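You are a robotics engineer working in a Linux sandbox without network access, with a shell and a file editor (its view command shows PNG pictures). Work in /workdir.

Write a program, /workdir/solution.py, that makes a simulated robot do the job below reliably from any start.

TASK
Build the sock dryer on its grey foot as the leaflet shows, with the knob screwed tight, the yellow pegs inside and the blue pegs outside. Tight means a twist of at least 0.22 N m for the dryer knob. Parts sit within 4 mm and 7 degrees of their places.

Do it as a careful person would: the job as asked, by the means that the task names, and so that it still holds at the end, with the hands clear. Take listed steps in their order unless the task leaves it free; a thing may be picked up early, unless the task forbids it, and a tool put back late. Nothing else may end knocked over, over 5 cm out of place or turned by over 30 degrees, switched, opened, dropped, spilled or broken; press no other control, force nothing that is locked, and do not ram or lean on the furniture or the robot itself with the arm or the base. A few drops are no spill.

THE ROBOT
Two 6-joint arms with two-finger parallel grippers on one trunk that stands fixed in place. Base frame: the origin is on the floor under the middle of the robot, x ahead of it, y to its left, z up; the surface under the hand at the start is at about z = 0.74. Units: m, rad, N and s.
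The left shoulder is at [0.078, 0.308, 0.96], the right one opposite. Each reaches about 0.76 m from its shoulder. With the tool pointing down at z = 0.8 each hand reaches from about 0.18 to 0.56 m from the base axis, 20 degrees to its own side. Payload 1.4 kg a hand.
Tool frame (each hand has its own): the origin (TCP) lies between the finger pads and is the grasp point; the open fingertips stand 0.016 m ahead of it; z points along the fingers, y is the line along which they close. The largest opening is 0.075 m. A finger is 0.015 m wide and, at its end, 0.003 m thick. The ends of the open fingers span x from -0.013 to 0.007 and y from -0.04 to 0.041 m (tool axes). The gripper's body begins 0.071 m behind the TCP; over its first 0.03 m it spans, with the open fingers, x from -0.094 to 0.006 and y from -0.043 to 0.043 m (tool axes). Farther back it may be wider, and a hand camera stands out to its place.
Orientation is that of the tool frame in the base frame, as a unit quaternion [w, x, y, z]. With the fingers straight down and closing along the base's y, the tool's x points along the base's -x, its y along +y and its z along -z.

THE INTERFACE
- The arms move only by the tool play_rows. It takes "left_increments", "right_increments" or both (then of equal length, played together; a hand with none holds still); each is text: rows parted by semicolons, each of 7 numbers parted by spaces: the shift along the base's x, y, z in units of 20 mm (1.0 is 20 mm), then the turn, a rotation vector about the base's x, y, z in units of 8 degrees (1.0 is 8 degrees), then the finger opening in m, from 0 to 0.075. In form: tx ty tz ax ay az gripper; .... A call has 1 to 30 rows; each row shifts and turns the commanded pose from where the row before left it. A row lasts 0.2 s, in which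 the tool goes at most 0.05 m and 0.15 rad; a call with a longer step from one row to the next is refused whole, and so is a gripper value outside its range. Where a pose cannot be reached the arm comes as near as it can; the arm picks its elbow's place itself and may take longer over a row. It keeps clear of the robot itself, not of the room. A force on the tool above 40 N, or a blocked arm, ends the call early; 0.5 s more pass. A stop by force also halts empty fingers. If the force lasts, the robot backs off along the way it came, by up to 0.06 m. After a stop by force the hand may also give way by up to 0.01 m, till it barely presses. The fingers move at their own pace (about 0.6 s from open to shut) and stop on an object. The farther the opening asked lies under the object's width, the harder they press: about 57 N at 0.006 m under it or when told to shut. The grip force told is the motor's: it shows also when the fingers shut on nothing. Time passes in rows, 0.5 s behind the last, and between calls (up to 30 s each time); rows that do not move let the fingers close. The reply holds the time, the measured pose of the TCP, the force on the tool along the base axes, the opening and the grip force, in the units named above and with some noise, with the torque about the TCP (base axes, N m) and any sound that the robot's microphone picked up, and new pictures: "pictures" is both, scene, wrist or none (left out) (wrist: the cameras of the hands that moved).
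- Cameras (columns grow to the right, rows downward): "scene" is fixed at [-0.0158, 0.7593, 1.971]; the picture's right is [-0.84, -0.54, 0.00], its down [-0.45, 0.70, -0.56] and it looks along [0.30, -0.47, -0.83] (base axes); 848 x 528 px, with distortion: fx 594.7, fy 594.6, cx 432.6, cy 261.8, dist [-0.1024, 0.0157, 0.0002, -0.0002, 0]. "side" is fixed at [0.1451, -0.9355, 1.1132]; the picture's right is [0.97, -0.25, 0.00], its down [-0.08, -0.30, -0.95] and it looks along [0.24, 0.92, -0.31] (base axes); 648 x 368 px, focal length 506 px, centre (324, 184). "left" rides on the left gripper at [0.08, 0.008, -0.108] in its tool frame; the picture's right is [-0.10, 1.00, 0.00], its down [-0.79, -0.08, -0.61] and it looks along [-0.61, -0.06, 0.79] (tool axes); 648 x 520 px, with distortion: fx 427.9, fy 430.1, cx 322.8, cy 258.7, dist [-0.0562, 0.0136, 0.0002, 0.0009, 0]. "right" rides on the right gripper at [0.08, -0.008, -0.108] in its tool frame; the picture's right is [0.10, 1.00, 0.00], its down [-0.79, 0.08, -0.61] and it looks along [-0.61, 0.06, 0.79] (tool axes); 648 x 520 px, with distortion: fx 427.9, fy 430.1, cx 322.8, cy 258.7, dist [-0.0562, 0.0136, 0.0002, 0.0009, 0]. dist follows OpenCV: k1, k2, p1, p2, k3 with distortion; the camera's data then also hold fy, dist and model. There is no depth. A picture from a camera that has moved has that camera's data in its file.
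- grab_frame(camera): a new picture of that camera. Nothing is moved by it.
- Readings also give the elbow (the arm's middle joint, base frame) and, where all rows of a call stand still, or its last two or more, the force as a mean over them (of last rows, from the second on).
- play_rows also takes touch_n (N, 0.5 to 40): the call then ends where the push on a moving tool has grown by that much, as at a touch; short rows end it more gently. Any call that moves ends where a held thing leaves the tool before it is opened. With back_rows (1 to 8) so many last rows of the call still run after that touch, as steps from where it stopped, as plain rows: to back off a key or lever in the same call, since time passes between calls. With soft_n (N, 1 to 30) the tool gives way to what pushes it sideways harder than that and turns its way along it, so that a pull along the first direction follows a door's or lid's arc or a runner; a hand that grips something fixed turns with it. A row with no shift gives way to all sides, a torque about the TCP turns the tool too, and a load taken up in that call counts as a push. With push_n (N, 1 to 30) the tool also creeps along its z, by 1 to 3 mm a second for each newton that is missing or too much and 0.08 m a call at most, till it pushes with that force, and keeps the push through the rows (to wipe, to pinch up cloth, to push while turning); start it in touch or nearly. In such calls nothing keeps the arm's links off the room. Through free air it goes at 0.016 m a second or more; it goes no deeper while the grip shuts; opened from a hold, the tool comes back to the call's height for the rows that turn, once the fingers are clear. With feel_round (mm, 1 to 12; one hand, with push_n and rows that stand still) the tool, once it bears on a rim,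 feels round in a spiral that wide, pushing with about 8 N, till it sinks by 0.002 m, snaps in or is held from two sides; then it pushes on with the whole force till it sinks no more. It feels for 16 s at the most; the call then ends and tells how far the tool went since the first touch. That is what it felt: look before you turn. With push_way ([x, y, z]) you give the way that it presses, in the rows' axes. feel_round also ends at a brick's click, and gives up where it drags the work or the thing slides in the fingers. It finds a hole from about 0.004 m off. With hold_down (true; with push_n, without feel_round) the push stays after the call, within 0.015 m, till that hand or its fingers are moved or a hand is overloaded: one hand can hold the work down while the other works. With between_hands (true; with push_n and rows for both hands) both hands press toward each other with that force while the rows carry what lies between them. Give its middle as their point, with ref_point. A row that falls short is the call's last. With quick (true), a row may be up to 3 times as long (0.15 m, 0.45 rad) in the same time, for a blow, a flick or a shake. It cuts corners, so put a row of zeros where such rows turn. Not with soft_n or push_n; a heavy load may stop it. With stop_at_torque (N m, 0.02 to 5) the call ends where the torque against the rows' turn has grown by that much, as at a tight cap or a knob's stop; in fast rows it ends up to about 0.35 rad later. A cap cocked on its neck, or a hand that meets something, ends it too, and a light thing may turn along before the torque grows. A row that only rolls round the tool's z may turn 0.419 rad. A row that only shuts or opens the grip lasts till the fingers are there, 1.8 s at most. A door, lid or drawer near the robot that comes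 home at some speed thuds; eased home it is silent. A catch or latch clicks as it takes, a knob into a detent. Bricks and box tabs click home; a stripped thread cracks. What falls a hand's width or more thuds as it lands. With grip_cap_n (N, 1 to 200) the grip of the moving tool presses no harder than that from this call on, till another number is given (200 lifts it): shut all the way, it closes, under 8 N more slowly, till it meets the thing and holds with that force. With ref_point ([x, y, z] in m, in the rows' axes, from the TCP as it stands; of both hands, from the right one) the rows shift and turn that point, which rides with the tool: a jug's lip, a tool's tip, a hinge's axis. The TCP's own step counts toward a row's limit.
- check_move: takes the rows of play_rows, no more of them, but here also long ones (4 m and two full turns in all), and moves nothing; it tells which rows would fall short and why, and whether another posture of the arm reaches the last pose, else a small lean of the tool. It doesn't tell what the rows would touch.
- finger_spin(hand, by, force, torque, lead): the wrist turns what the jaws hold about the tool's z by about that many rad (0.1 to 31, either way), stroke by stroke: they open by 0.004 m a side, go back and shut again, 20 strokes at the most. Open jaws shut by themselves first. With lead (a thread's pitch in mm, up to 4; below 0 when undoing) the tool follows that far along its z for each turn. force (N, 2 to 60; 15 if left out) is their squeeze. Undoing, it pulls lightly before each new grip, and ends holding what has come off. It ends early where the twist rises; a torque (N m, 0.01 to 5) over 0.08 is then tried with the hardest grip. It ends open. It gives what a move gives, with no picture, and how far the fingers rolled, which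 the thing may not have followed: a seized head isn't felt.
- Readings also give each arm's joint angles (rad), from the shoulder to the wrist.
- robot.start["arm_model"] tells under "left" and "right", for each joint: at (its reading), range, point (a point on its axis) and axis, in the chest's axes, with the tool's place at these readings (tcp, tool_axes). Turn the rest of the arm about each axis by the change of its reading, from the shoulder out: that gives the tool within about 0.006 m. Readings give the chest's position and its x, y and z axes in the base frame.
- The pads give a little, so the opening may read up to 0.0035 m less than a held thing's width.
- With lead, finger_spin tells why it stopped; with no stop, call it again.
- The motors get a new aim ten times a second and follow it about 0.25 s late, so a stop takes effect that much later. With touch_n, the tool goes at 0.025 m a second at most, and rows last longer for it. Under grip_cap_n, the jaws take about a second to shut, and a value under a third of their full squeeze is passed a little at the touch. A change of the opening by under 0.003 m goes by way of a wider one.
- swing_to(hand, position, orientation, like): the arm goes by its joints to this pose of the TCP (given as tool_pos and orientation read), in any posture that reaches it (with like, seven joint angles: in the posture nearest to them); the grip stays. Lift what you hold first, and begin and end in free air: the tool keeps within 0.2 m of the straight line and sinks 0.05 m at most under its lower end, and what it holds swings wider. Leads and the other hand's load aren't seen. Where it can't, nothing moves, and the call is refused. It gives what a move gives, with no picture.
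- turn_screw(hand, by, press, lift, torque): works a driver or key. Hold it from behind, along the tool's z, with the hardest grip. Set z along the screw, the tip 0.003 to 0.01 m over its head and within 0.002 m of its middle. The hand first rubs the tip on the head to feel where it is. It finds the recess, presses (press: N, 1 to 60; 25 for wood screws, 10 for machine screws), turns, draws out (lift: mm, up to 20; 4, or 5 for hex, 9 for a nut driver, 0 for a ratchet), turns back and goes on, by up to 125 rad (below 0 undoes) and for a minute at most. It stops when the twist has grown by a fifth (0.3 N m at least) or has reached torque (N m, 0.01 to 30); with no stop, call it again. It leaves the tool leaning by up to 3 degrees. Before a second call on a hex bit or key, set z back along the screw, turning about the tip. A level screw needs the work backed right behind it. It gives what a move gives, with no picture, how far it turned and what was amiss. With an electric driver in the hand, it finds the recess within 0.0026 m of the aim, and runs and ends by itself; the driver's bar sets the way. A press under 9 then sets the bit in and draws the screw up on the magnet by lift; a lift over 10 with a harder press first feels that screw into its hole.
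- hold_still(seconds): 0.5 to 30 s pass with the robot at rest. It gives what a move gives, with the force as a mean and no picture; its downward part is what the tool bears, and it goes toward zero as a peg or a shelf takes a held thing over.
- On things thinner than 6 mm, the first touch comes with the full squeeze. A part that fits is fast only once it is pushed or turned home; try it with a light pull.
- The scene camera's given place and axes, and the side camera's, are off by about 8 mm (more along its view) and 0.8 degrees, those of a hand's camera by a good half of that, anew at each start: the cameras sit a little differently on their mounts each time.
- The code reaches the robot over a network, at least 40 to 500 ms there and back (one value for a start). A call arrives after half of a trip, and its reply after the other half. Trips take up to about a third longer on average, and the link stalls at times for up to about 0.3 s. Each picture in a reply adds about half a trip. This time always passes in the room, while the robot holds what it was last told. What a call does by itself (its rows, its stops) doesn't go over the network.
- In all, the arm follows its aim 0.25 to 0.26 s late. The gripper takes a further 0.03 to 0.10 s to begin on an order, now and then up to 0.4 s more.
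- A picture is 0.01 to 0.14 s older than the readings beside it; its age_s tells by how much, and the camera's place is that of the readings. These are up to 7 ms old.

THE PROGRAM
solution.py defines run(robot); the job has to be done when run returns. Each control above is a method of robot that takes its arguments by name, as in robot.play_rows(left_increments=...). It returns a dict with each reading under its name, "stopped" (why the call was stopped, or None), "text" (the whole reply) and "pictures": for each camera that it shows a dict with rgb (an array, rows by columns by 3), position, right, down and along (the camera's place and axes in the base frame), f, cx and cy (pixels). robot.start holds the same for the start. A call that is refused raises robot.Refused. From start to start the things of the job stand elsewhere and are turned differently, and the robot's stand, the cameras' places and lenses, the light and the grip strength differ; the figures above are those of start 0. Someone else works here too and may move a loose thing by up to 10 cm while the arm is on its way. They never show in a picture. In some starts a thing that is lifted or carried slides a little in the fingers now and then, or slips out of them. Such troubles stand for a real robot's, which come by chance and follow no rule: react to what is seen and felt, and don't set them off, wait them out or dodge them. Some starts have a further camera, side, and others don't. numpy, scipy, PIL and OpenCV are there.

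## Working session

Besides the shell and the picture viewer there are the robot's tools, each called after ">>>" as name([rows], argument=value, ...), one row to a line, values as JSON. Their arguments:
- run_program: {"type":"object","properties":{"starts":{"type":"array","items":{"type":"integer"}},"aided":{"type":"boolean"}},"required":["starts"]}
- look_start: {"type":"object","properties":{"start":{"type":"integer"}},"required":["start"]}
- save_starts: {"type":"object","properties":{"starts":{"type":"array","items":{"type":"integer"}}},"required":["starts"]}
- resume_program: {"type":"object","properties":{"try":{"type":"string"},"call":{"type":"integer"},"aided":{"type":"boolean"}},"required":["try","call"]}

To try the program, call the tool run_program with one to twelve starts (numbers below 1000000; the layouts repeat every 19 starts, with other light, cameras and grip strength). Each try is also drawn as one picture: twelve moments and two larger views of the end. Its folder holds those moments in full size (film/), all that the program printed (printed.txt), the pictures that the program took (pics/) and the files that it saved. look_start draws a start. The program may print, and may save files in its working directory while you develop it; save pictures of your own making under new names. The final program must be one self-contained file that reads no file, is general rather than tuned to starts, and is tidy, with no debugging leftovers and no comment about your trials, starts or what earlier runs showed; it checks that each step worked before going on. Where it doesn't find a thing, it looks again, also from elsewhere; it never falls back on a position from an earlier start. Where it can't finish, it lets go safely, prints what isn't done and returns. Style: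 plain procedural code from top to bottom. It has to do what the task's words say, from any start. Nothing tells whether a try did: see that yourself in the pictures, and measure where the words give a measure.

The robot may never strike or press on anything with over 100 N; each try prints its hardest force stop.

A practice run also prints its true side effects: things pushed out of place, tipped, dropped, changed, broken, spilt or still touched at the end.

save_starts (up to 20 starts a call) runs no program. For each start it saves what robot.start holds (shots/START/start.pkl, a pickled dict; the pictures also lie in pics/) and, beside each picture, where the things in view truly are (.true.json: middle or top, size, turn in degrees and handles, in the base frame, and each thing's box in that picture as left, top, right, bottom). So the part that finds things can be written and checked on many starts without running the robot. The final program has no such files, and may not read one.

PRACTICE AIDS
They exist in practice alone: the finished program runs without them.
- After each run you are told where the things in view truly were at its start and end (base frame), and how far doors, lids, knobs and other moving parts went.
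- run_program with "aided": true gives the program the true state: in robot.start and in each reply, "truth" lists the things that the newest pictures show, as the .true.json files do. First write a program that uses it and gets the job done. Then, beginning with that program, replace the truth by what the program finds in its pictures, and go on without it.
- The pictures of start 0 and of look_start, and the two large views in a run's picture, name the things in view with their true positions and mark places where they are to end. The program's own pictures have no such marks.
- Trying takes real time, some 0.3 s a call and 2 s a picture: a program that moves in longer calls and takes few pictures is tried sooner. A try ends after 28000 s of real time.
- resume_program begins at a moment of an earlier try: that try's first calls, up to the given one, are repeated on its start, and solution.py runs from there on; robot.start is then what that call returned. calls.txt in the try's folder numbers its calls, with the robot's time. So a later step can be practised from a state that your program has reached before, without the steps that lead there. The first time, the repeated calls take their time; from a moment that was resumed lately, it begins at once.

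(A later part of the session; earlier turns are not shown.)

```bash
cd /workdir && sed -n 1,420p src/70_handle.py
```

```text
# ---------------------------------------------------------------- taking things

IN_GRIP = [0.003, 0.0007, 0.003, 0.015, 0.1, 0.025]
SLID_IN_GRIP = [0.02, 0.0007, 0.02, 0.015, 0.7, 0.025]
BETWEEN_ARMS = np.repeat([0.004, 0.025], 3)
ARM_YAWS = np.arange(-8, 9, 2) * DEG
# Poses in which a part looks much the same.
TWINS = {kind: [shift(MODELS[kind]['middle'] * [1, 1, 0] + UP * height) @ turn(axis, np.pi)
                @ shift(MODELS[kind]['middle'] * [-1, -1, 0] - UP * height)
                for axis in axes]
         for kind, height, axes in (('arm', 0.005, (0, 1, 2)), ('hub', 0.011, (0,)), ('knob', 0.007, (0,)))}


def observe(pic, name, doubt=FINE, reach=0.008, guess=None):
    model, within = appearance(name)
    return track(pic, model, PARTS[name]['T'] if guess is None else guess, doubt, reach, within,
                 yaws=ARM_YAWS if name in fitted('arm') else (0,))


def look(hand):
    """A new picture; the things at rest in it refine the calibration."""
    pic = take_picture(hand)
    for name, part in PARTS.items():
        if part['mark'] and name != 'leaflet' and range_to(pic, middle_of(part)) < 0.45:
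            model, within = appearance(name)
            if best_views([pic], model, part['T'], within):
                found = observe(pic, name)
                if found['score'] > 0.62 and found['count'] > 40 and found['strain'] < 3:
                    add_sighting(pic, part['mark'], found)
    calibrate(1)
    return place_camera(pic)


def locate_in_fixture(pic, name):
    """Where a peg stands in the stand, or the post in its block."""
    part = PARTS[name]
    found = observe(pic, part['on'])
    if found['match'] > 0.45:
        set_pose(part['on'], found['T'])
    own = track(pic, HEADS.get(part['kind'], part['model']), part['T'], [0.001] * 3 + [0.015] * 3, 0.002,
                [name, part['on']])
    if found['match'] < 0.45 and own['match'] < 0.6:
        note(part['on'], find_again(*appearance(part['on']))[0], [])
        raise Trouble('the %s is not where it was' % part['on'])
    return own['T'] if own['match'] > 0.5 else part['T']


def refit(pic, name, found):
    """A long thing may have slid along itself or come to lean on something; the fit is begun from many poses."""
    sight, length = unit(middle_of(PARTS[name]) - pic['T'][:3, 3]), turn(2, long_heading(name))[:3, 0]
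    other = max((observe(pic, name, LEANING, guess=shift(far * sight + along * length) @ PARTS[name]['T'])
                 for far in (-0.008, 0, 0.008) for along in np.arange(-3, 4) * 0.015), key=lambda f: f['evidence'])
    return other if other['evidence'] > found['evidence'] + 15 and other['match'] > 0.75 else found


def may_have_tipped(pic, name, found):
    """Whether another resting pose suits the picture better."""
    middle, part = middle_of(PARTS[name]), PARTS[name]
    place = shift([*middle[:2], level_at(middle)]) @ turn(2, long_heading(name))
    _, T, fits = identify([pic], part['model'], place, rests_of(part['kind']), leave_out=[name])
    return T is not None and fits[0][1]['score'] > found['score'] + 0.06 and fits[0][1]['evidence'] > found['evidence']


def study(pic, name):
    """Forgets where a thing lies and finds it afresh, beginning with a view of its whole place."""
    whole = picture_of(carry(PARTS[name]['T'], PARTS[name]['model']['edges'][::3, :3]), 0.24, 0.34, [name])
    lose(name)
    known = set(PARTS)
    look_for_lost([whole, pic])
    for new in set(PARTS) - known:
        PARTS[new]['studied'] = True


def locate(pic, name):
    """Where a loose thing lies, from a close picture. If that is in doubt, the thing is found afresh."""
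    part = PARTS[name]
    if part['on'] in FIXTURES:
        return locate_in_fixture(pic, name)
    guesses = [part['T'] @ turn(2, yaw * DEG) for yaw in ((0, 22, 45, 68) if name in ('foot', 'hub') else (0,))]
    doubt = FINE if part['mark'] else [0.006] * 3 + [0.1] * 3
    found = max((observe(pic, name, doubt, guess=T) for T in guesses), key=lambda f: f['evidence'])
    if found['score'] < 0.85 and not part['on'] and part['kind'] in LONG:
        found = refit(pic, name, found)
    doubtful = not part.pop('studied', False) and found['score'] < 0.85 and not part['on'] and (
        found['match'] < 0.68 or may_have_tipped(pic, name, found))
    if doubtful or found['score'] < 0.45 and found['match'] < 0.7:
        study(pic, name)
        raise Trouble('the %s is not where it was' % name)
    middle, seen = middle_of(part), inv(pic['T']) @ found['T']
    moved = error_about(middle, found['T'], part['T'])
    if not part['on'] and part['kind'] in LONG and (norm(moved[3:5]) > 4 * DEG or abs(moved[2]) > 0.008):
        part.update(T=found['T'], mark=None)
    elif not part['on'] and (norm(moved[:3]) > 0.004 or norm(moved[3:]) > 4 * DEG):
        turned = heading(found['T'] @ inv(part['T']))
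        note(name, shift(middle + moved[:3] * [1, 1, 0]) @ turn(2, turned) @ shift(-middle) @ part['T'], [(pic, found)])
        calibrate()
    return place_camera(pic)['T'] @ seen


def find_again(model, names, enough=0.5):
    """Finds a thing that stands upright, first where it was and then round about; gives its pose and the picture."""
    before = shift(PARTS[names[0]]['T'][:3, 3]) @ turn(2, heading(PARTS[names[0]]['T']))
    rests = turn(2, np.arange(-42, 45, 6) * DEG)
    for far in (0.3, 0.4, 0.46):
        pic = picture_of(carry(before, model['edges'][::6, :3]), far - 0.08, far, names)
        support, T, _ = identify([pic], model, before, rests, False, names)
        if support <= enough and far > 0.35:
            support, T, _ = max((identify([pic], model, shift(0.06 * way) @ before, rests, True, names)
                                 for way in turns(8)[:, :3, 0]), key=lambda found: found[0])
        if support > enough:
            print('  again', names[0], '%d' % (support * 100), (error_about(before[:3, 3], T, before) * [1e3, 1e3, 1e3, 57, 57, 57]).round(1))  # DEBUG
            return T, pic
    raise Trouble('cannot see the ' + names[0])


def lose(name):
    STATE.update(lost=(name, PARTS[name]), lost_at=middle_of(PARTS[name]))
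    forget(name)


def look_in_hole(name, part, on, T, seat):
    """Looks whether a lost part sits in a hole; till the pictures tell, the hands keep clear as if it did."""
    heights = [0] if seat is None else np.arange(0, FITS[part['kind']][0], 0.012)
    last = NONE
    for _ in range(2):
        add_part(name, part['kind'], T, on)
        try:
            pic = picture_of(carry(T, part['model']['edges'][::3, :3]), 0.2, 0.32, [on, name],
                             liking=lambda sight: -0.3 * sight[:, 2] - np.abs(sight @ last))
        finally:
            forget(name)
        last = unit((T[:3, 3] - pic['T'][:3, 3]) * [1, 1, 0])
        found = max((track(pic, part['model'], T @ shift(UP * height), [0.004] * 3 + [0.03] * 3, 0.012)
                     for height in heights), key=lambda f: f['evidence'])
        if found['score'] > 0.6 and found['count'] > 15:
            add_part(name, part['kind'], found['T'], on)
            PARTS[name]['homes'] = part['homes']
            if seat is not None:
                PARTS[name]['place'] = (on, seat)
                if lowest_seen(pic, name, SEATED[part['kind']]) <= SEATED[part['kind']]:
                    PARTS[name].update(state='fitted', T=T)
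            return


def look_for_lost(pictures=()):
    """Looks for what is missing: first in the holes that the part lost last came from or was going to."""
    name, part = STATE['lost']
    for on, T, seat in part['homes'] if part else []:
        if on in PARTS and name not in PARTS and part['kind'] in missing():
            T = T if seat is None else PARTS[on]['T'] @ seat
            middle = carry(T, part['model']['middle'])
            if norm(middle - STATE['lost_at']) < 0.09 and is_vacant(part['kind'], middle):
                look_in_hole(name, part, on, T, seat)
    search(list(pictures), STATE['lost_at'])


def level_at(point):
    """The height of the table there, or of the dish's floor."""
    dish = PARTS['dish']['T'] if 'dish' in PARTS else shift(UP)
    inside = 0.02 < norm((point - dish[:3, 3])[:2]) < 0.11 and point[2] > dish[2, 3]
    return dish[2, 3] + 0.0032 if inside else TABLE


def long_heading(name):
    axis = PARTS[name]['T'][:3, 0 if PARTS[name]['kind'] in ('arm', 'hub', 'foot', 'knob', 'dish') else 2]
    return np.arctan2(axis[1], axis[0])


def close_on(hand, name, at, grip, width, awkward=False):
    """Goes from the standoff to the pose 'at', shuts the fingers and checks that they have the thing."""
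    H = HANDS[hand]
    stopped = slide_to(hand, at @ shift(-UP * 0.016))
    settle(hand, at @ shift(-UP * 0.016), 1.5 * MM, tries=2)
    stopped = stopped or slide_to(hand, at, 0.008, free=False)
    if not stopped and norm((tool(hand) - at)[:3, 3]) < 0.006:
        settle(hand, at, 1.1 * MM, tries=3)
        off = twist(inv(at) @ tool(hand))
        fingers(hand, 0)
        if -0.004 < H['width'] - width < 0.0025 or awkward and 0.006 < H['width'] < max(width + 0.003, 0.022):
            H.update(holds=name, held_width=H['width'], slips_at=0.004 if awkward else H['width'] - 0.005,
                     grasp=inv(grip @ delta(off * [1, 0, 1, 0, 1, 0])))
            part = PARTS[name]
            if part['state'] == 'loose':
                part['homes'] = [(part['on'], part['T'], None)]
            part.update(state='held', on=None, mark=None)
            take_reading(hand, H['motors'])
            return
    relax(hand, width + 2 * FINGER_GAP)
    slide_to(hand, tool(hand) @ shift(-UP * STANDOFF))
    raise Trouble('could not grip the ' + name)


def set_opening(hand, opening):
    if abs(HANDS[hand]['opening'] - opening) > 0.001:
        fingers(hand, opening)


def take(hand, name, number):
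    """Grips a thing at rest with the grip of that number."""
    part, table = PARTS[name], grips(PARTS[name]['kind'])
    grip, width = table['pose'][number], table['width'][number]
    planned = part['T']
    if HANDS[hand]['opening'] > width + 2 * FINGER_GAP:
        set_opening(hand, width + 2 * FINGER_GAP)
    travel(hand, planned @ grip @ shift(-UP * STANDOFF))
    set_opening(hand, width + 2 * FINGER_GAP)
    T = locate(look(hand), name)
    moved = error_about(middle_of(part), T, planned)
    if norm(moved[:2]) > 0.008 or abs(moved[2]) > 0.012 or norm(moved[3:]) > 9 * DEG:
        print('  moved', (moved * [1e3, 1e3, 1e3, 57, 57, 57]).round())  # DEBUG
        raise Trouble('the %s lies otherwise than thought' % name)
    set_pose(name, T)
    try:
        close_on(hand, name, T @ grip, grip, width, table['cost'][number] >= AWKWARD)
    except Trouble:
        part['failed'] = part['failed'] + 0.5 * (np.abs(table['pose'] - grip).max((1, 2)) < 0.2)
        raise


def take_up(hand, name, number):
    part, on = PARTS[name], PARTS[name]['on']
    take(hand, name, number)
    before = part['T']
    if 'place' in part:
        draw_out(hand, *part.pop('place'))
    else:
        slide_to(hand, lifted(name, on, tool(hand)), 0.008, free=False)
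    if grips(part['kind'])['cost'][number] < AWKWARD:
        see_held(take_picture(hand), True)
    risen = (part['T'] - before)[2, 3]
    if on == 'block' and risen < 0.034:
        slide_to(hand, shift(UP * (0.002 - risen)) @ tool(hand), 0.008, free=False)
        let_go(hand, 'loose', on, STANDOFF)
        set_pose(name, PARTS[on]['T'] @ POST_IN_BLOCK)
        raise Trouble('the post slid in the fingers before it was out of its block')


def suits_opening(post, gripper, width):
    """Whether fingers this far apart can hold a post in this pose: its neck is narrower than its shaft."""
    over_shoulder = carry(inv(post) @ gripper, np.outer([0.014, -0.005], UP))[:, 2].min() - 0.177
    return -0.005 < over_shoulder < 0.035 if width < 0.013 else over_shoulder < 0.005


def fit_held(pic, hand, may_be_twin):
    """Finds a thing in the fingers, with either camera; it may have slid or swung in them. None if out of sight."""
    H, own = HANDS[hand], pic['hand'] == hand
    gripper, part = pic['tool' if own else 'other_tool'], PARTS[H['holds']]
    model, guess, pad = part['model'], gripper @ H['grasp'], gripper @ shift(UP * 0.008)
    covers = covers_for(pic, carry(guess, model['middle']), model['size'], [H['holds']], 0)
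    if len(outline(pic, model, guess, covers)[0]) < 20:
        return None

    def best_near(T, swings, reach, doubt):
        swung = pad @ turn(1, np.multiply(swings, DEG)) @ inv(pad) @ T
        starts = scan(pic, model, swung, reach + 25 * (not own), covers)
        doubt = np.hypot(doubt, BETWEEN_ARMS * (not own))
        fits = [fit(pic, model, T, pad, doubt, covers, start, (8, 6, 4, 3, 2, 2)) for _, start in starts[:4]]
        return max([*fits, fit(pic, model, T, pad, doubt, covers)], key=lambda f: f['evidence'])

    found = best_near(guess, [0], 8, IN_GRIP)
    if found['match'] < 0.85:
        slid = best_near(guess, range(-45, 46, 5), 50, SLID_IN_GRIP)
        better = slid['evidence'] > found['evidence'] + 4 + 0.05 * found['count'] and slid['lead'] > found['lead'] + 3
        if better and slid['count'] > 15 and advantage(slid, found) > -2:
            found = slid
    rivals = [(T @ twin, [0], 8, IN_GRIP) for twin in TWINS.get(part['kind'], []) * may_be_twin
              for T in (guess, found.get('T', guess))]
    if part['kind'] == 'arm' and found['match'] < 0.7 and may_be_twin:
        rivals += [(guess @ shift([along, 0, 0]), [-10, -5, 0, 5, 10], 40, SLID_IN_GRIP)
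                   for along in (-0.04, -0.02, 0.02, 0.04)]
    if part['kind'] == 'post':   # only its shoulder shows how far it has slid along itself
        unslid = found.get('T', guess) @ shift(UP * (inv(found.get('T', guess)) @ guess)[2, 3])
        poses = [unslid @ shift(UP * along * MM) for along in (0, -4, 4, -8, 8, -12, 12, *range(-16, -61, -4))]
        rivals += [(T, [0], 5, IN_GRIP) for T in poses if suits_opening(T, gripper, H['width'])]
        if not suits_opening(found.get('T', guess), gripper, H['width']):
            found = dict(NO_FIT, T=guess)
    margin = 2 if part['kind'] == 'post' else 9
    for T, *search_range in rivals:
        if gap_to(gripper_balls(inv(T) @ gripper, H['width'] + 0.004), model, EYE) > -0.002:
            rival = best_near(T, *search_range)
            if rival['lead'] > max(found['lead'], 0) + margin and advantage(rival, found) > 0:
                found = rival
    return found


def see_held(pic, may_be_twin=False):
    """Measures how the thing sits in the fingers of the hand that took the picture."""
    H = HANDS[pic['hand']]
    found = fit_held(pic, pic['hand'], may_be_twin)
    if found is None:
        return NO_FIT
    if found['match'] < 0.4:
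        raise Trouble('cannot see the %s in the fingers' % H['holds'])
    change = twist(inv(shift(UP * 0.008)) @ inv(pic['tool']) @ found['T'] @ inv(H['grasp']) @ shift(UP * 0.008)) * [1e3, 1e3, 1e3, 57, 57, 57]  # DEBUG
    if norm(change) > 4: print('  SLID', H['holds'], change.round(), '%d' % (found['match'] * 100))  # DEBUG
    H['grasp'] = inv(pic['tool']) @ found['T']
    PARTS[H['holds']]['T'] = found['T']
    return found


def let_go(hand, state, on=None, back=0.035):
    """Opens the fingers a little and draws them back."""
    H = HANDS[hand]
    relax(hand)
    PARTS[H['holds']].update(state=state, on=on)
    H.update(holds=None, place=None)
    fingers(hand, H['held_width'] + 0.0095)
    slide_to(hand, tool(hand) @ shift(-UP * back), 0.01)


def revise_grasp(hand, T):
    """Takes over what the other hand saw of a held thing, as far as flat fingers let a thing move."""
    H = HANDS[hand]
    grasps = [H['grasp'] @ twin for twin in [EYE, *TWINS.get(PARTS[H['holds']]['kind'], [])]]
    change, grasp = min(((twist(inv(tool(hand)) @ T @ inv(g)), g) for g in grasps), key=lambda c: norm(c[0][[3, 5]]))
    H['grasp'] = delta(change * [1, 0, 1, 0, 1, 0]) @ grasp


def hand_over(giver, goals):
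    """Passes the held thing to the other hand, which grips it so that it can fit it."""
    H, taker = HANDS[giver], OTHER[giver]
    name = H['holds']
    table = grips(PARTS[name]['kind'])
    takes, costs = takers(taker, name, goals)
    number = None
    if len(takes):
        _, number, T = plan_meeting(name, giver, inv(H['grasp']), H['held_width'], takes, costs, 8)
    if number is None:
        put_away(giver)
        raise Trouble('no way to hand the %s over' % name)
    grip, width = table['pose'][number], table['width'][number]
    travel(giver, T @ inv(H['grasp']))
    if HANDS[taker]['opening'] > width + 2 * FINGER_GAP:
        set_opening(taker, width + 2 * FINGER_GAP)
    see_held(take_picture(giver))
    travel(taker, PARTS[name]['T'] @ grip @ shift(-UP * STANDOFF))
    set_opening(taker, width + 2 * FINGER_GAP)
    found = fit_held(take_picture(taker), giver, True) or NO_FIT
    if found['match'] < 0.5:
        raise Trouble('the %s hand cannot see the %s' % (taker, name))
    at = found['T'] @ grip
    moved = twist(inv(PARTS[name]['T'] @ grip) @ at)
    print('  meet', (moved * [1e3, 1e3, 1e3, 57, 57, 57]).round(), '%d' % (found['match'] * 100))  # DEBUG
    roomy = gap_to_other_hand(taker, gripper_balls(at, width + 2 * FINGER_GAP)) > 0.006
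    if norm(moved[:3]) > (0.017 if roomy else 0.011) or norm(moved[3:]) > (8 if roomy else 6) * DEG:
        revise_grasp(giver, found['T'])
        raise Trouble('the %s sits otherwise in the fingers than thought' % name)
    if norm(moved[:2]) > 0.007:
        slide_to(taker, at @ shift(-UP * STANDOFF))
    close_on(taker, name, at, grip, width)
    H['holds'] = None
    fingers(giver, H['held_width'] + 2 * FINGER_GAP)
    slide_to(giver, tool(giver) @ shift(-UP * STANDOFF))
    see_held(take_picture(taker), True)
    return taker


# ---------------------------------------------------------------- fitting things

FIRST_DOUBT = np.diag(np.array([0.005, 0.005, 0.003, 0.015, 0.015, 0.06]) ** 2)
DRIFT = np.diag(np.repeat([0.0005, 0.003], 3) ** 2)
ARM_PLAY = np.diag(np.array([0.0005, 0.0005, 0.0008, 0.03, 0.03, 0.05]) ** 2)


def spread_at(found, spread, point):
    """The uncertainty of a fit, as shift and turn about the point in base axes."""
    R, arm = found['axes'][:3, :3], point - found['axes'][:3, 3]
    move = np.block([[R, np.cross(R.T, arm).T], [0 * R, R]])
    return move @ spread @ move.T


def tip_of(name):
    return carry(PARTS[name]['T'], FITS[PARTS[name]['kind']][1])


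def sight_on(pic, on, change, tip):
    """How far a thing is from where it is thought to be (about the point tip), and the spread of that.
    The hub's arms tell of it too."""
    weights, errors = [], []
    for name in [on] + fitted('arm') * (on == 'hub'):
        aim = observe(pic, name, [0.005, 0.005, 0.002 + 0.002 * (name != on), 0.02, 0.02, 0.06], 0.009,
                      change @ PARTS[name]['T'])
        print('%d n%d' % (aim['match'] * 100, aim['count']), end=' ')  # DEBUG
        if aim['match'] > 0.55 and aim['count'] > (18 if name == on else 30):
            play = spread_at(dict(axes=PARTS[name]['T']), ARM_PLAY * (name != on), tip)
            weights.append(np.linalg.inv(spread_at(aim, np.linalg.inv(aim['information']), tip) + play))
            errors.append(error_about(tip, inv(change) @ aim['unbiased'], PARTS[name]['T']))
    if not weights:
        return None, None
    spread = np.linalg.inv(sum(weights))
    return spread @ sum(w @ e for w, e in zip(weights, errors)), spread


def align(hand, on, pic):
    """Corrects the pose of the thing 'on' relative to the held one; tells whether the picture shows both."""
    name = HANDS[hand]['holds']
    before = tip_of(name)
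    held = see_held(pic) if pic['hand'] == hand else observe(pic, name, [0.004] * 3 + [0.015] * 3, 0.01)
    if held['match'] < 0.5:
        return False
    tip = tip_of(name)
    sight = unit(tip - pic['T'][:3, 3])
    # A picture tells little about distance, unless the thing has plainly slid.
    nearer = sight * (sight @ (tip - before))
    set_pose(on, shift(nearer) @ PARTS[on]['T'])
    STATE['doubt'][:3, :3] += np.outer(sight, sight) * norm(tip - before - 0.5 * nearer) ** 2
    print('    align', pic['hand'][0], '%d' % (held['match'] * 100), end=' ')  # DEBUG
    error, spread = sight_on(pic, on, held['T'] @ inv(PARTS[name]['T']), tip)
    if error is None:
        return False
    noise = np.diag(np.repeat([0.15 * MM, 0.006], 3) ** 2) + spread + spread_at(held, held['spread'], tip)
    noise[:3, :3] += np.outer(sight, sight) * (3 * MM if name == 'knob' else 1.5 * MM) ** 2
    doubt = STATE['doubt'] + DRIFT
    gain = doubt @ np.linalg.inv(doubt + noise)
    step = gain @ error
    print((step * [1e3, 1e3, 1e3, 57, 57, 57]).round(1))  # DEBUG
    set_pose(on, shift(tip) @ delta(step) @ shift(-tip) @ PARTS[on]['T'])
    STATE.update(doubt=doubt - gain @ doubt, last_sight=unit(sight * [1, 1, 0]))
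```

```bash
cd /workdir && sed -n 420,823p src/70_handle.py
```

```text
    STATE.update(doubt=doubt - gain @ doubt, last_sight=unit(sight * [1, 1, 0]))
    return True


def watch(hand, on, mouth):
    """A picture of the place where the held thing goes in, by the other hand and from a new side."""
    name = HANDS[hand]['holds']
    points = np.vstack([carry(PARTS[n]['T'], PARTS[n]['model']['edges'][:, :3]) for n in (name, on)])
    points = points[np.argsort(norm(points - mouth))[:160:2]]
    return picture_of(points, 0.16, 0.28, [name, on],
                      liking=lambda sight: -np.abs(sight @ STATE['last_sight']) - 1.5 * np.abs(sight[:, 2] + 0.6))


def press(hand, goals, forces, step=0.003):
    """Aims the soft arm through poses that may lie inside what it meets; its load's tip pushes with these forces."""
    tip, path = tip_of(HANDS[hand]['holds']), []
    leads = [lead_for(hand, force, tip) for force in forces]
    for a, b, before, lead in zip([tool(hand), *goals], goals, [0 * leads[0], *leads], leads):
        leg = straight(hand, b, a, step)
        if slack(leg).min() < -0.02:
            raise Trouble('out of reach')
        path += list((leg + np.linspace(before, lead, len(leg)))[1:])
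    make_way(hand, path)
    if follow({hand: [*path, path[-1]]}, free=False) == FELL_SHORT and not HANDS[OTHER[hand]]['holds']:
        park(OTHER[hand])


def choose_place(hand):
    """The free place that the hand can best reach with its present grip, or None."""
    H = HANDS[hand]
    kind, grip = PARTS[H['holds']]['kind'], inv(H['grasp'])
    table = grips(kind)
    if not np.isfinite(table['placing'][np.abs(table['pose'] - grip)[:, :3].dot([1, 1, 1, 20]).sum(1).argmin()]):
        return None
    widths = np.array([H['held_width']])
    costs = placing_costs(hand, H['holds'], grip[None], widths, np.zeros(1), goals_for(kind), least=-0.001)[0]
    return places_for(kind)[costs.argmin()] if np.isfinite(costs.min()) else None


def over_place(hand, on, seat, height, aside=(0, 0), tilt=(0, 0, 0)):
    """The tool's pose when the held thing is this far from its place, and turned about its tip (base axes)."""
    H = HANDS[hand]
    home = PARTS[on]['T'] @ seat
    tip = carry(home, FITS[PARTS[H['holds']]['kind']][1])
    return shift(tip + home[:3, 2] * height) @ delta([*aside[:2], 0, *tilt]) @ shift(-tip) @ home @ inv(H['grasp'])


def off_place(name, on, seat):
    """How far a thing's tip is from its place, in the place's axes."""
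    return carry(inv(PARTS[on]['T'] @ seat), tip_of(name)) - FITS[PARTS[name]['kind']][1]


def line_up(hand, on, seat, thorough):
    """Looks at the held thing and its place; the other hand looks too if the holder can't see both, or if asked.
    Tells whether the last look showed both."""
    depth, tip, _ = FITS[PARTS[HANDS[hand]['holds']]['kind']]
    seen = align(hand, on, take_picture(hand)) and not thorough
    for _ in range(2):
        seen = seen or align(hand, on, watch(hand, on, carry(PARTS[on]['T'] @ seat, UP * depth + tip)))
    return seen


EDGE_FIRST = dict(dish=-8 * DEG, post=7 * DEG, yellow=10 * DEG, blue=10 * DEG)
FIRST_DEPTH = dict(dish=0.008, post=0.0085, hub=0.009, arm=0.009, knob=0.009, yellow=0.011, blue=0.011)
FALL_HOME = ('dish', 'post', 'hub')
# How high over its place a part may look and still count as fitted; the knob is screwed down afterwards.
SEATED = dict(dish=0.0055, post=0.007, hub=0.0055, arm=0.0055, knob=0.012, yellow=0.0035, blue=0.0035)


def work(hand, on, seat, steps, pace=0.003):
    """Each step gives the tip's height over its place, its shift aside, its tilt and its push."""
    press(hand, [over_place(hand, on, seat, *step[:3]) for step in steps], [step[3] for step in steps], pace)
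    print('   ', (off_place(HANDS[hand]['holds'], on, seat) / MM).round(1), np.round(STATE['reply'][hand + '_ft_force']), end='')  # DEBUG
    return off_place(HANDS[hand]['holds'], on, seat)[2]


def poise(hand, goal):
    """Brings the held thing's tip to rest at the goal."""
    H = HANDS[hand]
    tip = carry(H['grasp'], FITS[PARTS[H['holds']]['kind']][1])
    slide_to(hand, goal, 0.006)
    settle(hand, goal, 0.55 * MM + 0.003 * norm(tip), tip, 4)


def goes_in(hand, on, seat):
    """Aims the held thing a little way into its place; the soft arm gives way if it doesn't go in."""
    name = HANDS[hand]['holds']
    height = FITS[PARTS[name]['kind']][0] - FIRST_DEPTH[PARTS[name]['kind']]
    if off_place(name, on, seat)[2] > height + 0.0035:
        work(hand, on, seat, [(height, NONE, NONE, NONE)])
    off = off_place(name, on, seat)
    return off[2] < height + 0.0035 and norm(off[:2]) < 0.012


def peck(hand, on, seat):
    """Lowers the held thing straight onto its place; tells whether it goes in."""
    H = HANDS[hand]
    name = H['holds']
    depth = FITS[PARTS[name]['kind']][0]
    poise(hand, over_place(hand, on, seat, depth + 0.003))
    print('\n  peck', HANDS[hand]['holds'], hand[0], (off_place(HANDS[hand]['holds'], on, seat) / MM).round(1), end='')  # DEBUG
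    early = off_place(name, on, seat)[2] - depth
    if early > 0.01:
        H['grasp'] = H['grasp'] @ shift(-UP * early)
        relax(hand)
        raise Trouble('the %s touches sooner than thought' % name)
    return goes_in(hand, on, seat)


def draw_in(hand, on, seat, mouth, way):
    """A blunt thing goes in edge first: it is tilted, drawn over the mouth and set upright.
    Tells whether it may have caught."""
    name = HANDS[hand]['holds']
    tilt = EDGE_FIRST[PARTS[name]['kind']] * np.cross(UP, way)
    poise(hand, over_place(hand, on, seat, mouth + 0.003, -0.0045 * way, tilt))
    print('\n  draw', HANDS[hand]['holds'], hand[0], (off_place(HANDS[hand]['holds'], on, seat) / MM).round(1), end='')  # DEBUG
    work(hand, on, seat, [(mouth - 0.001, -0.0045 * way, tilt, -0.6 * UP),
                          (mouth - 0.001, -0.004 * way, tilt, way - 0.6 * UP),
                          (mouth - 0.002, 0.005 * way, tilt, 2 * way - 0.6 * UP)], 0.0015)
    if PARTS[name]['kind'] in HEADS and norm(off_place(name, on, seat)[:2]) > 0.018:
        return False
    work(hand, on, seat, [(mouth - 0.002, 0.003 * way, tilt, way - 2 * UP),
                          (mouth - 0.004, 0.002 * way, 0.5 * tilt, 0.5 * way - 2.5 * UP),
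                          (mouth - 0.006, NONE, NONE, -2.5 * UP)])
    return True


def sway(hand, on, seat, height, down, sideways, tilt, twisting):
    """Bears down on the held thing while pushing and tilting it all round and turning it to and fro."""
    angles = np.linspace(0, 4 * np.pi, 25)
    ways = np.sqrt(np.sin(angles / 4).clip(0))[:, None] * turn(2, angles)[:, :3, 0]
    print('\n  sway', down, end='')  # DEBUG
    tilts = tilt * np.cross(UP, ways) + UP * (twisting * norm(ways) * np.sin(1.5 * angles))[:, None]
    steps = [(height, NONE, turned, sideways * way - down * UP) for turned, way in zip(tilts, ways)]
    return work(hand, on, seat, steps, 0.007)


def enter_place(hand, on, seat, attempt):
    """One attempt to get the held thing's tip into its place."""
    if peck(hand, on, seat):
        return True
    name = HANDS[hand]['holds']
    kind = PARTS[name]['kind']
    mouth = max(off_place(name, on, seat)[2], FITS[kind][0] - 0.0025)
    if kind in EDGE_FIRST and (kind != 'post' or attempt % 2):
        way = (PARTS[on]['T'] @ seat @ turn(2, np.pi / 2 + attempt * (np.pi if kind in HEADS else 2.4)))[:3, 0]
        if not draw_in(hand, on, seat, mouth, way):
            return False
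        if goes_in(hand, on, seat):
            return True
    sway(hand, on, seat, off_place(name, on, seat)[2] - 0.001, 2, 1.1 if kind == 'post' else 1.6, 0, 3 * DEG)
    return goes_in(hand, on, seat)


def beside_slot(pic, name, on, seat):
    """Whether the picture shows a held peg beside its arm, and not in the slot."""
    across = (PARTS[on]['T'] @ seat)[:3, 1]
    arm = max((observe(pic, on, [0.005, 0.005, 0.003, 0.02, 0.02, 0.06], 0.009, shift(across * aside) @ PARTS[on]['T'])
               for aside in (0, -0.008, 0.008)), key=lambda f: f['evidence'])
    return arm['match'] > 0.7 and arm['count'] > 40 and norm((inv(arm['T'] @ seat) @ PARTS[name]['T'])[:2, 3]) > 0.009


def push_home(hand, on, seat):
    """Pushes a thing that has entered its place down and rocks it on where it sticks; tells whether it is home."""
    name = HANDS[hand]['holds']
    depth = FITS[PARTS[name]['kind']][0]
    set_pose(on, shift((PARTS[on]['T'] @ seat)[:3, :3] @ (off_place(name, on, seat) * [0.7, 0.7, 0])) @ PARTS[on]['T'])
    print('\n  push', end='')  # DEBUG
    height = work(hand, on, seat, [(0, NONE, NONE, -1.5 * UP)], 0.004)
    for force in (3, 3, 4, 4, 6, 8):
        before = height
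        if height > 0.0012:
            height = sway(hand, on, seat, max(height - 0.006, -0.001), force, 0.4, 2 * DEG, 1.5 * DEG)
        if height < 0.004 or before - height < 0.001:
            relax(hand)
            pic = take_picture(hand)
            align(hand, on, pic)
            if PARTS[name]['kind'] in HEADS and beside_slot(pic, name, on, seat):
                print('  beside')  # DEBUG
                return False
            *aside, height = off_place(name, on, seat)
            print('  home', (off_place(name, on, seat) / MM).round(1))  # DEBUG
            if height < -0.009 or norm(aside) > 0.012:
                return False
            if height < (0.0045 if name in FALL_HOME else 0.0028):
                return True
            if height > depth - 0.012 and (norm(aside) > 0.004 or force > 3):
                return False
    return name in FALL_HOME and height < 0.012 and norm(off_place(name, on, seat)[:2]) < 0.008


def put_in(hand, on, seat):
    """Brings the held thing over its place, lines it up by sight and lowers it till it is home."""
    H = HANDS[hand]
    name = H['holds']
    depth, tip, _ = FITS[PARTS[name]['kind']]
    mouth = carry(seat, UP * depth + tip)
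    set_pose(on, shift(carry(PARTS[on]['T'], mouth)) @ turn(2, heading(PARTS[on]['T'])) @ shift(-mouth))
    PARTS[name]['homes'][1:] = [(on, PARTS[on]['T'] @ seat, seat)]
    STATE.update(doubt=FIRST_DOUBT.copy(), last_sight=NONE)
    travel(hand, over_place(hand, on, seat, depth + HOVER))
    if name == 'dish':
        see_held(take_picture(hand))
    elif not line_up(hand, on, seat, False):
        find_dryer()
        raise Trouble('the place of the %s is not where it was' % name)
    H['place'], free_sag = (on, seat), H['sag']
    for attempt in range(5):
        if slack(joints_for(hand, over_place(hand, on, seat, depth + 0.005))) < 0.04:
            raise Trouble('the %s has shifted in the fingers' % name)
        if name != 'dish':
            slide_to(hand, over_place(hand, on, seat, depth + 0.005), 0.006)
            if not line_up(hand, on, seat, name in ('post', 'knob') or attempt > 0) and attempt > 0:
                break
        if name == 'knob':
            home = catch_thread(hand, on, seat, attempt)
        else:
            home = enter_place(hand, on, seat, attempt) and push_home(hand, on, seat)
        if home:
            return
        H['sag'] = free_sag
        draw_out(hand, on, seat)
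    H['place'] = None
    find_dryer()
    raise Trouble('the %s does not go in' % name)


def draw_out(hand, on, seat):
    """Lifts the held thing clear of its place; it is rocked meanwhile, so that it doesn't take the dryer along."""
    name = HANDS[hand]['holds']
    depth = FITS[PARTS[name]['kind']][0]
    for _ in range(4):
        height = off_place(name, on, seat)[2]
        if height < depth + 0.004:
            heights = np.linspace(height, depth + 0.009, int((depth + 0.009 - height) / 0.002) + 2)[1:]
            print('\n  out', end='')  # DEBUG
            work(hand, on, seat, [(h, NONE, 1.5 * DEG * (h < depth) * turn(2, k)[:3, 0], NONE)
                                  for k, h in enumerate(heights)], 0.007)


def seen_height(pic, name):
    """How far over its place the picture puts a fitted thing; infinite if it doesn't show both."""
    part = PARTS[name]
    on, seat = part['place']
    doubt = [0.004] * 3 + [0.02, 0.02, 0.05]
    if name == 'post':   # little of the foot shows, so its dish is fitted with it
        both = joined(MODELS[on], [(MODELS['dish'], PARTS['dish']['place'][1])])
        under = track(pic, both, PARTS[on]['T'], doubt, 0.018, [on, 'dish'])
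    else:
        under = observe(pic, on, doubt)
    if under['match'] < 0.55 or under['count'] < (80 if name == 'post' else 18):
        print('    check', name, 'unseen')  # DEBUG
        return np.inf
    place = under['T'] @ seat
    play = 0.05 if part['kind'] == 'arm' else 0.02
    found = track(pic, part['model'], place, [0.0007, 0.0007, 0.006, play, play, 0.05], 0.006, [name], place[:3, 3])
    print('    check', name, '%d %d' % (under['match'] * 100, found['match'] * 100), (error_about(place[:3, 3], found['T'], place)[:3] * 1e3).round(1))  # DEBUG
    return (inv(place) @ found['T'])[2, 3] if found['match'] + found['score'] > 1 else np.inf


def lowest_seen(pic, name, enough):
    """The least height over its place that pictures give for a fitted thing.
    It looks from new sides till that is low enough."""
    names = [name, PARTS[name]['on']]
    points = np.vstack([carry(PARTS[n]['T'], PARTS[n]['model']['edges'][::5, :3]) for n in names])
    far = 0.4 if name in FALL_HOME else 0.3
    height = seen_height(pic, name)
    for _ in range(3):
        if height > enough:
            last = unit((middle_of(PARTS[name]) - pic['T'][:3, 3]) * [1, 1, 0])
            pic = picture_of(points, far - 0.1, far, names,
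                             liking=lambda sight: -np.abs(sight[:, 2] + 0.6) - 0.6 * np.abs(sight @ last))
            height = min(height, seen_height(pic, name))
    return height


def with_fitted(name):
    """The drawing of a thing with all that is fitted on it, and their names."""
    others = [(*with_fitted(other), part['place'][1])
              for other, part in PARTS.items() if part['state'] == 'fitted' and part['on'] == name]
    model = HEADS.get(PARTS[name]['kind'], PARTS[name]['model'])
    return joined(model, [(other, seat) for other, _,
                          seat in others]), [name] + [n for _, names, _ in others for n in names]


def restack(root, T):
    """Gives a thing this pose, and all that is fitted on it their seats."""
    set_pose(root, T)
    for name in with_fitted(root)[1][1:]:
        on, seat = PARTS[name]['place']
        set_pose(name, PARTS[on]['T'] @ seat)


def find_dryer():
    """Finds the dryer anew by its uppermost parts; gives the picture. Each arm has some play of its own."""
    restack('foot', (PARTS['foot']['mark'] or PARTS['foot'])['T'])
    root = 'hub' if fitted('hub') else 'post' if fitted('post') else 'foot'
    model, names = with_fitted(root)
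    T, pic = find_again(model, names, 0.5 - 0.04 * len(fitted('arm')))
    before = shift(PARTS[root]['T'][:3, 3]) @ turn(2, heading(PARTS[root]['T']))
    # A flat view doesn't show how the socket is turned.
    if root == 'foot' and unit(carry(T, UP * 0.05) - pic['T'][:3, 3])[2] > -0.5:
        T = T @ turn(2, heading(before) - heading(T))
    if norm((T - before)[:2, 3]) > 0.008 or root == 'foot':
        note('foot', T @ inv(before) @ PARTS['foot']['T'], [])
    restack(root, T)
    for name in fitted('arm'):
        found = track(pic, with_fitted(name)[0], PARTS[name]['T'], [0.005] * 3 + [0.03, 0.03, 0.06], 0.008, names)
        if found['match'] > 0.55:
            set_pose(name, PARTS[name]['T'] @ turn(2, heading(inv(PARTS[name]['T']) @ found['T'])))
    return pic


# ---------------------------------------------------------------- the knob

TIGHT = 0.45   # as the motors read it: the 0.22 N m that is asked for, the joints' own friction and a reserve


def round_the_stud(hand, axis, grip, angles, height):
    """Joint angles with which the leaning hand goes clockwise round the stud."""
    return joints_for(hand, axis @ shift(UP * height) @ turn(2, -np.asarray(angles)) @ grip)


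def catch_thread(hand, on, seat, attempt):
    """Sets the knob on the stud and gives it its first stroke; tells whether it then sits there."""
    H = HANDS[hand]
    park(OTHER[hand])
    away = unit((tip_of('knob') - carry(tool(hand), H['mount'][:3, 3])) * [1, 1, 0])
    set_pose(on, shift(away * (0, 0, -2, 2, 0)[attempt] * MM) @ PARTS[on]['T'])
    peck(hand, on, seat)
    follow({hand: round_the_stud(hand, PARTS[on]['T'] @ seat, inv(H['grasp']),
                                 np.linspace(0, STROKE, 24)[[*range(1, 24), 23]], 0)}, free=False)
    relax(hand)
    STATE['doubt'] = FIRST_DOUBT.copy()
    seen = line_up(hand, on, seat, False)
    if 0.002 < norm(off_place('knob', on, seat)[:2]) < 0.006:
        align(hand, on, watch(hand, on, tip_of('knob')))
    off = off_place('knob', on, seat)
    print('  thread', (off / MM).round(1))  # DEBUG
    return seen and norm(off[:2]) < 0.003 and off[2] < 0.011


def twist_on_knob(hand, axis):
    """The twist against turning clockwise that the motors read."""
    reply = STATE['reply']
    return (reply[hand + '_torque']
            + np.cross(tool(hand)[:3, 3] - axis[:3, 3], reply[hand + '_ft_force'])) @ axis[:3, 2]


def lean_on_knob(hand, axis, grip):
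    """Leads the soft wrist farther and farther round till the twist is reached; gives the twist."""
    for lead in np.arange(0.06, 0.21, 0.015):
        turned = -heading(inv(axis) @ tool(hand) @ inv(grip))
        follow({hand: round_the_stud(hand, axis, grip, [turned + lead] * 3, -0.002)}, free=False)
        print('  lead %.2f %.1f %.2f' % (lead, turned / DEG, twist_on_knob(hand, axis)), STATE['reply'][hand + '_torque'], STATE['reply'][hand + '_ft_force'])  # DEBUG
        if twist_on_knob(hand, axis) > TIGHT:
            break
    return twist_on_knob(hand, axis)


def tighten():
    """Turns the knob down stroke by stroke till it holds the twist."""
    table, knob = grips('knob'), PARTS['knob']
    some = np.nonzero(np.isfinite(table['placing']))[0]
    costs = {hand: placing_costs(hand, 'knob', table['pose'][some], table['width'][some] + 0.006,
                                 (table['cost'] + table['placing'])[some],
                                 [knob['T']])[:, 0] for hand in SIDE}
    hand = min(SIDE, key=lambda h: costs[h].min() + 0.5 * parked(h))
    if not np.isfinite(costs[hand].min()):
        raise Trouble('cannot reach the knob')
    grip, opening = table['pose'][some[costs[hand].argmin()]], table['width'][0] + 0.014
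    park(OTHER[hand])
    set_opening(hand, opening)
    travel(hand, knob['T'] @ grip @ shift(-UP * STANDOFF))
    found = observe(take_picture(hand), 'hub', [0.004] * 3 + [0.015, 0.015, 0.06])
    if found['match'] < 0.5:
        find_dryer()
        raise Trouble('cannot see the hub')
    set_pose('hub', shift(found['T'][:3, 3]) @ turn(2, heading(found['T'])))
    axis, twists = knob['T'], [0]
    slide_to(hand, axis @ shift(UP * 0.003) @ grip, free=False)
    for _ in range(30):
        fingers(hand, 0)
        if HANDS[hand]['width'] < 0.033:
            lose('knob')
            raise Trouble('the knob has left the stud')
        path = round_the_stud(hand, axis, grip, np.linspace(0, STROKE, 22)[[*range(1, 22), 21]], -0.003)
        if follow({hand: path}, free=False, stop_at_torque=0.3):
            twists.append(lean_on_knob(hand, axis, grip))
        turned = -heading(inv(axis) @ tool(hand) @ inv(grip))
        print('  stroke %d %.2f' % (turned / DEG, twist_on_knob(hand, axis)), ((inv(axis) @ tool(hand) @ inv(grip))[:3, 3] / MM).round(1), HANDS[hand]['width'])  # DEBUG
        relax(hand, opening)
        if twists[-1] > TIGHT or sum(t > 0.75 * TIGHT for t in twists) >= 3:
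            break
        follow({hand: paced(hand, round_the_stud(hand, axis, grip, np.linspace(turned, 0, 12), 0.002))})
    slide_to(hand, tool(hand) @ shift(-UP * STANDOFF))
    height = lowest_seen(take_picture(hand), 'knob', 0.0035)
    find_dryer()
    if max(twists) < 0.75 * TIGHT and 0.006 < height < np.inf:
        knob.update(state='loose', T=knob['T'] @ shift(UP * height))
        raise Trouble('the knob has not caught the thread')
    if max(twists) < 0.75 * TIGHT or height > 0.0035:
        raise Trouble('the knob is not tight yet')
    knob['twist'] = max(twists)
```

```bash
cd /workdir && cat ov.py | head -50; python ov.py 027_start122 51 79 82 93 110 113
```

```text
"""ov.py run n1 n2 ... [-s scale] [-c x0,y0,x1,y1] [-w cols]: contact sheet of overlays"""
import sys,cv2,numpy as np,glob,os
a=sys.argv[1:];o=dict(s='0.5',c='0,0,1296,1040',w='2')
for k in 'scw':
    if '-'+k in a: i=a.index('-'+k);o[k]=a[i+1];del a[i:i+2]
d=glob.glob('/workdir/runs/'+a[0]+'*')[0];F=sorted(glob.glob(d+'/o*.jpg'));N=[int(os.path.basename(f)[1:5]) for f in F];sel=[]
for t in a[1:]:
    lo,hi=(t.split('-')*2)[:2];sel+=[f for f,n in zip(F,N) if int(lo)<=n<=int(hi)]
x0,y0,x1,y1=map(int,o['c'].split(','));s=float(o['s']);w=int(o['w']);I=[]
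for f in sel:
    im=cv2.imread(f);c=im[y0:y1,x0:x1].copy();c[:36,:min(700,x1-x0)]=im[:36,:min(700,x1-x0)];I.append(cv2.resize(c,None,fx=s,fy=s,interpolation=cv2.INTER_AREA))
I+=[I[0]*0]*(-len(I)%w);cv2.imwrite('/workdir/v/a.png',np.vstack([np.hstack(I[k:k+w]) for k in range(0,len(I),w)]));print([os.path.basename(f) for f in sel])
['o0051.jpg', 'o0079.jpg', 'o0082.jpg', 'o0093.jpg', 'o0110.jpg', 'o0113.jpg']
```

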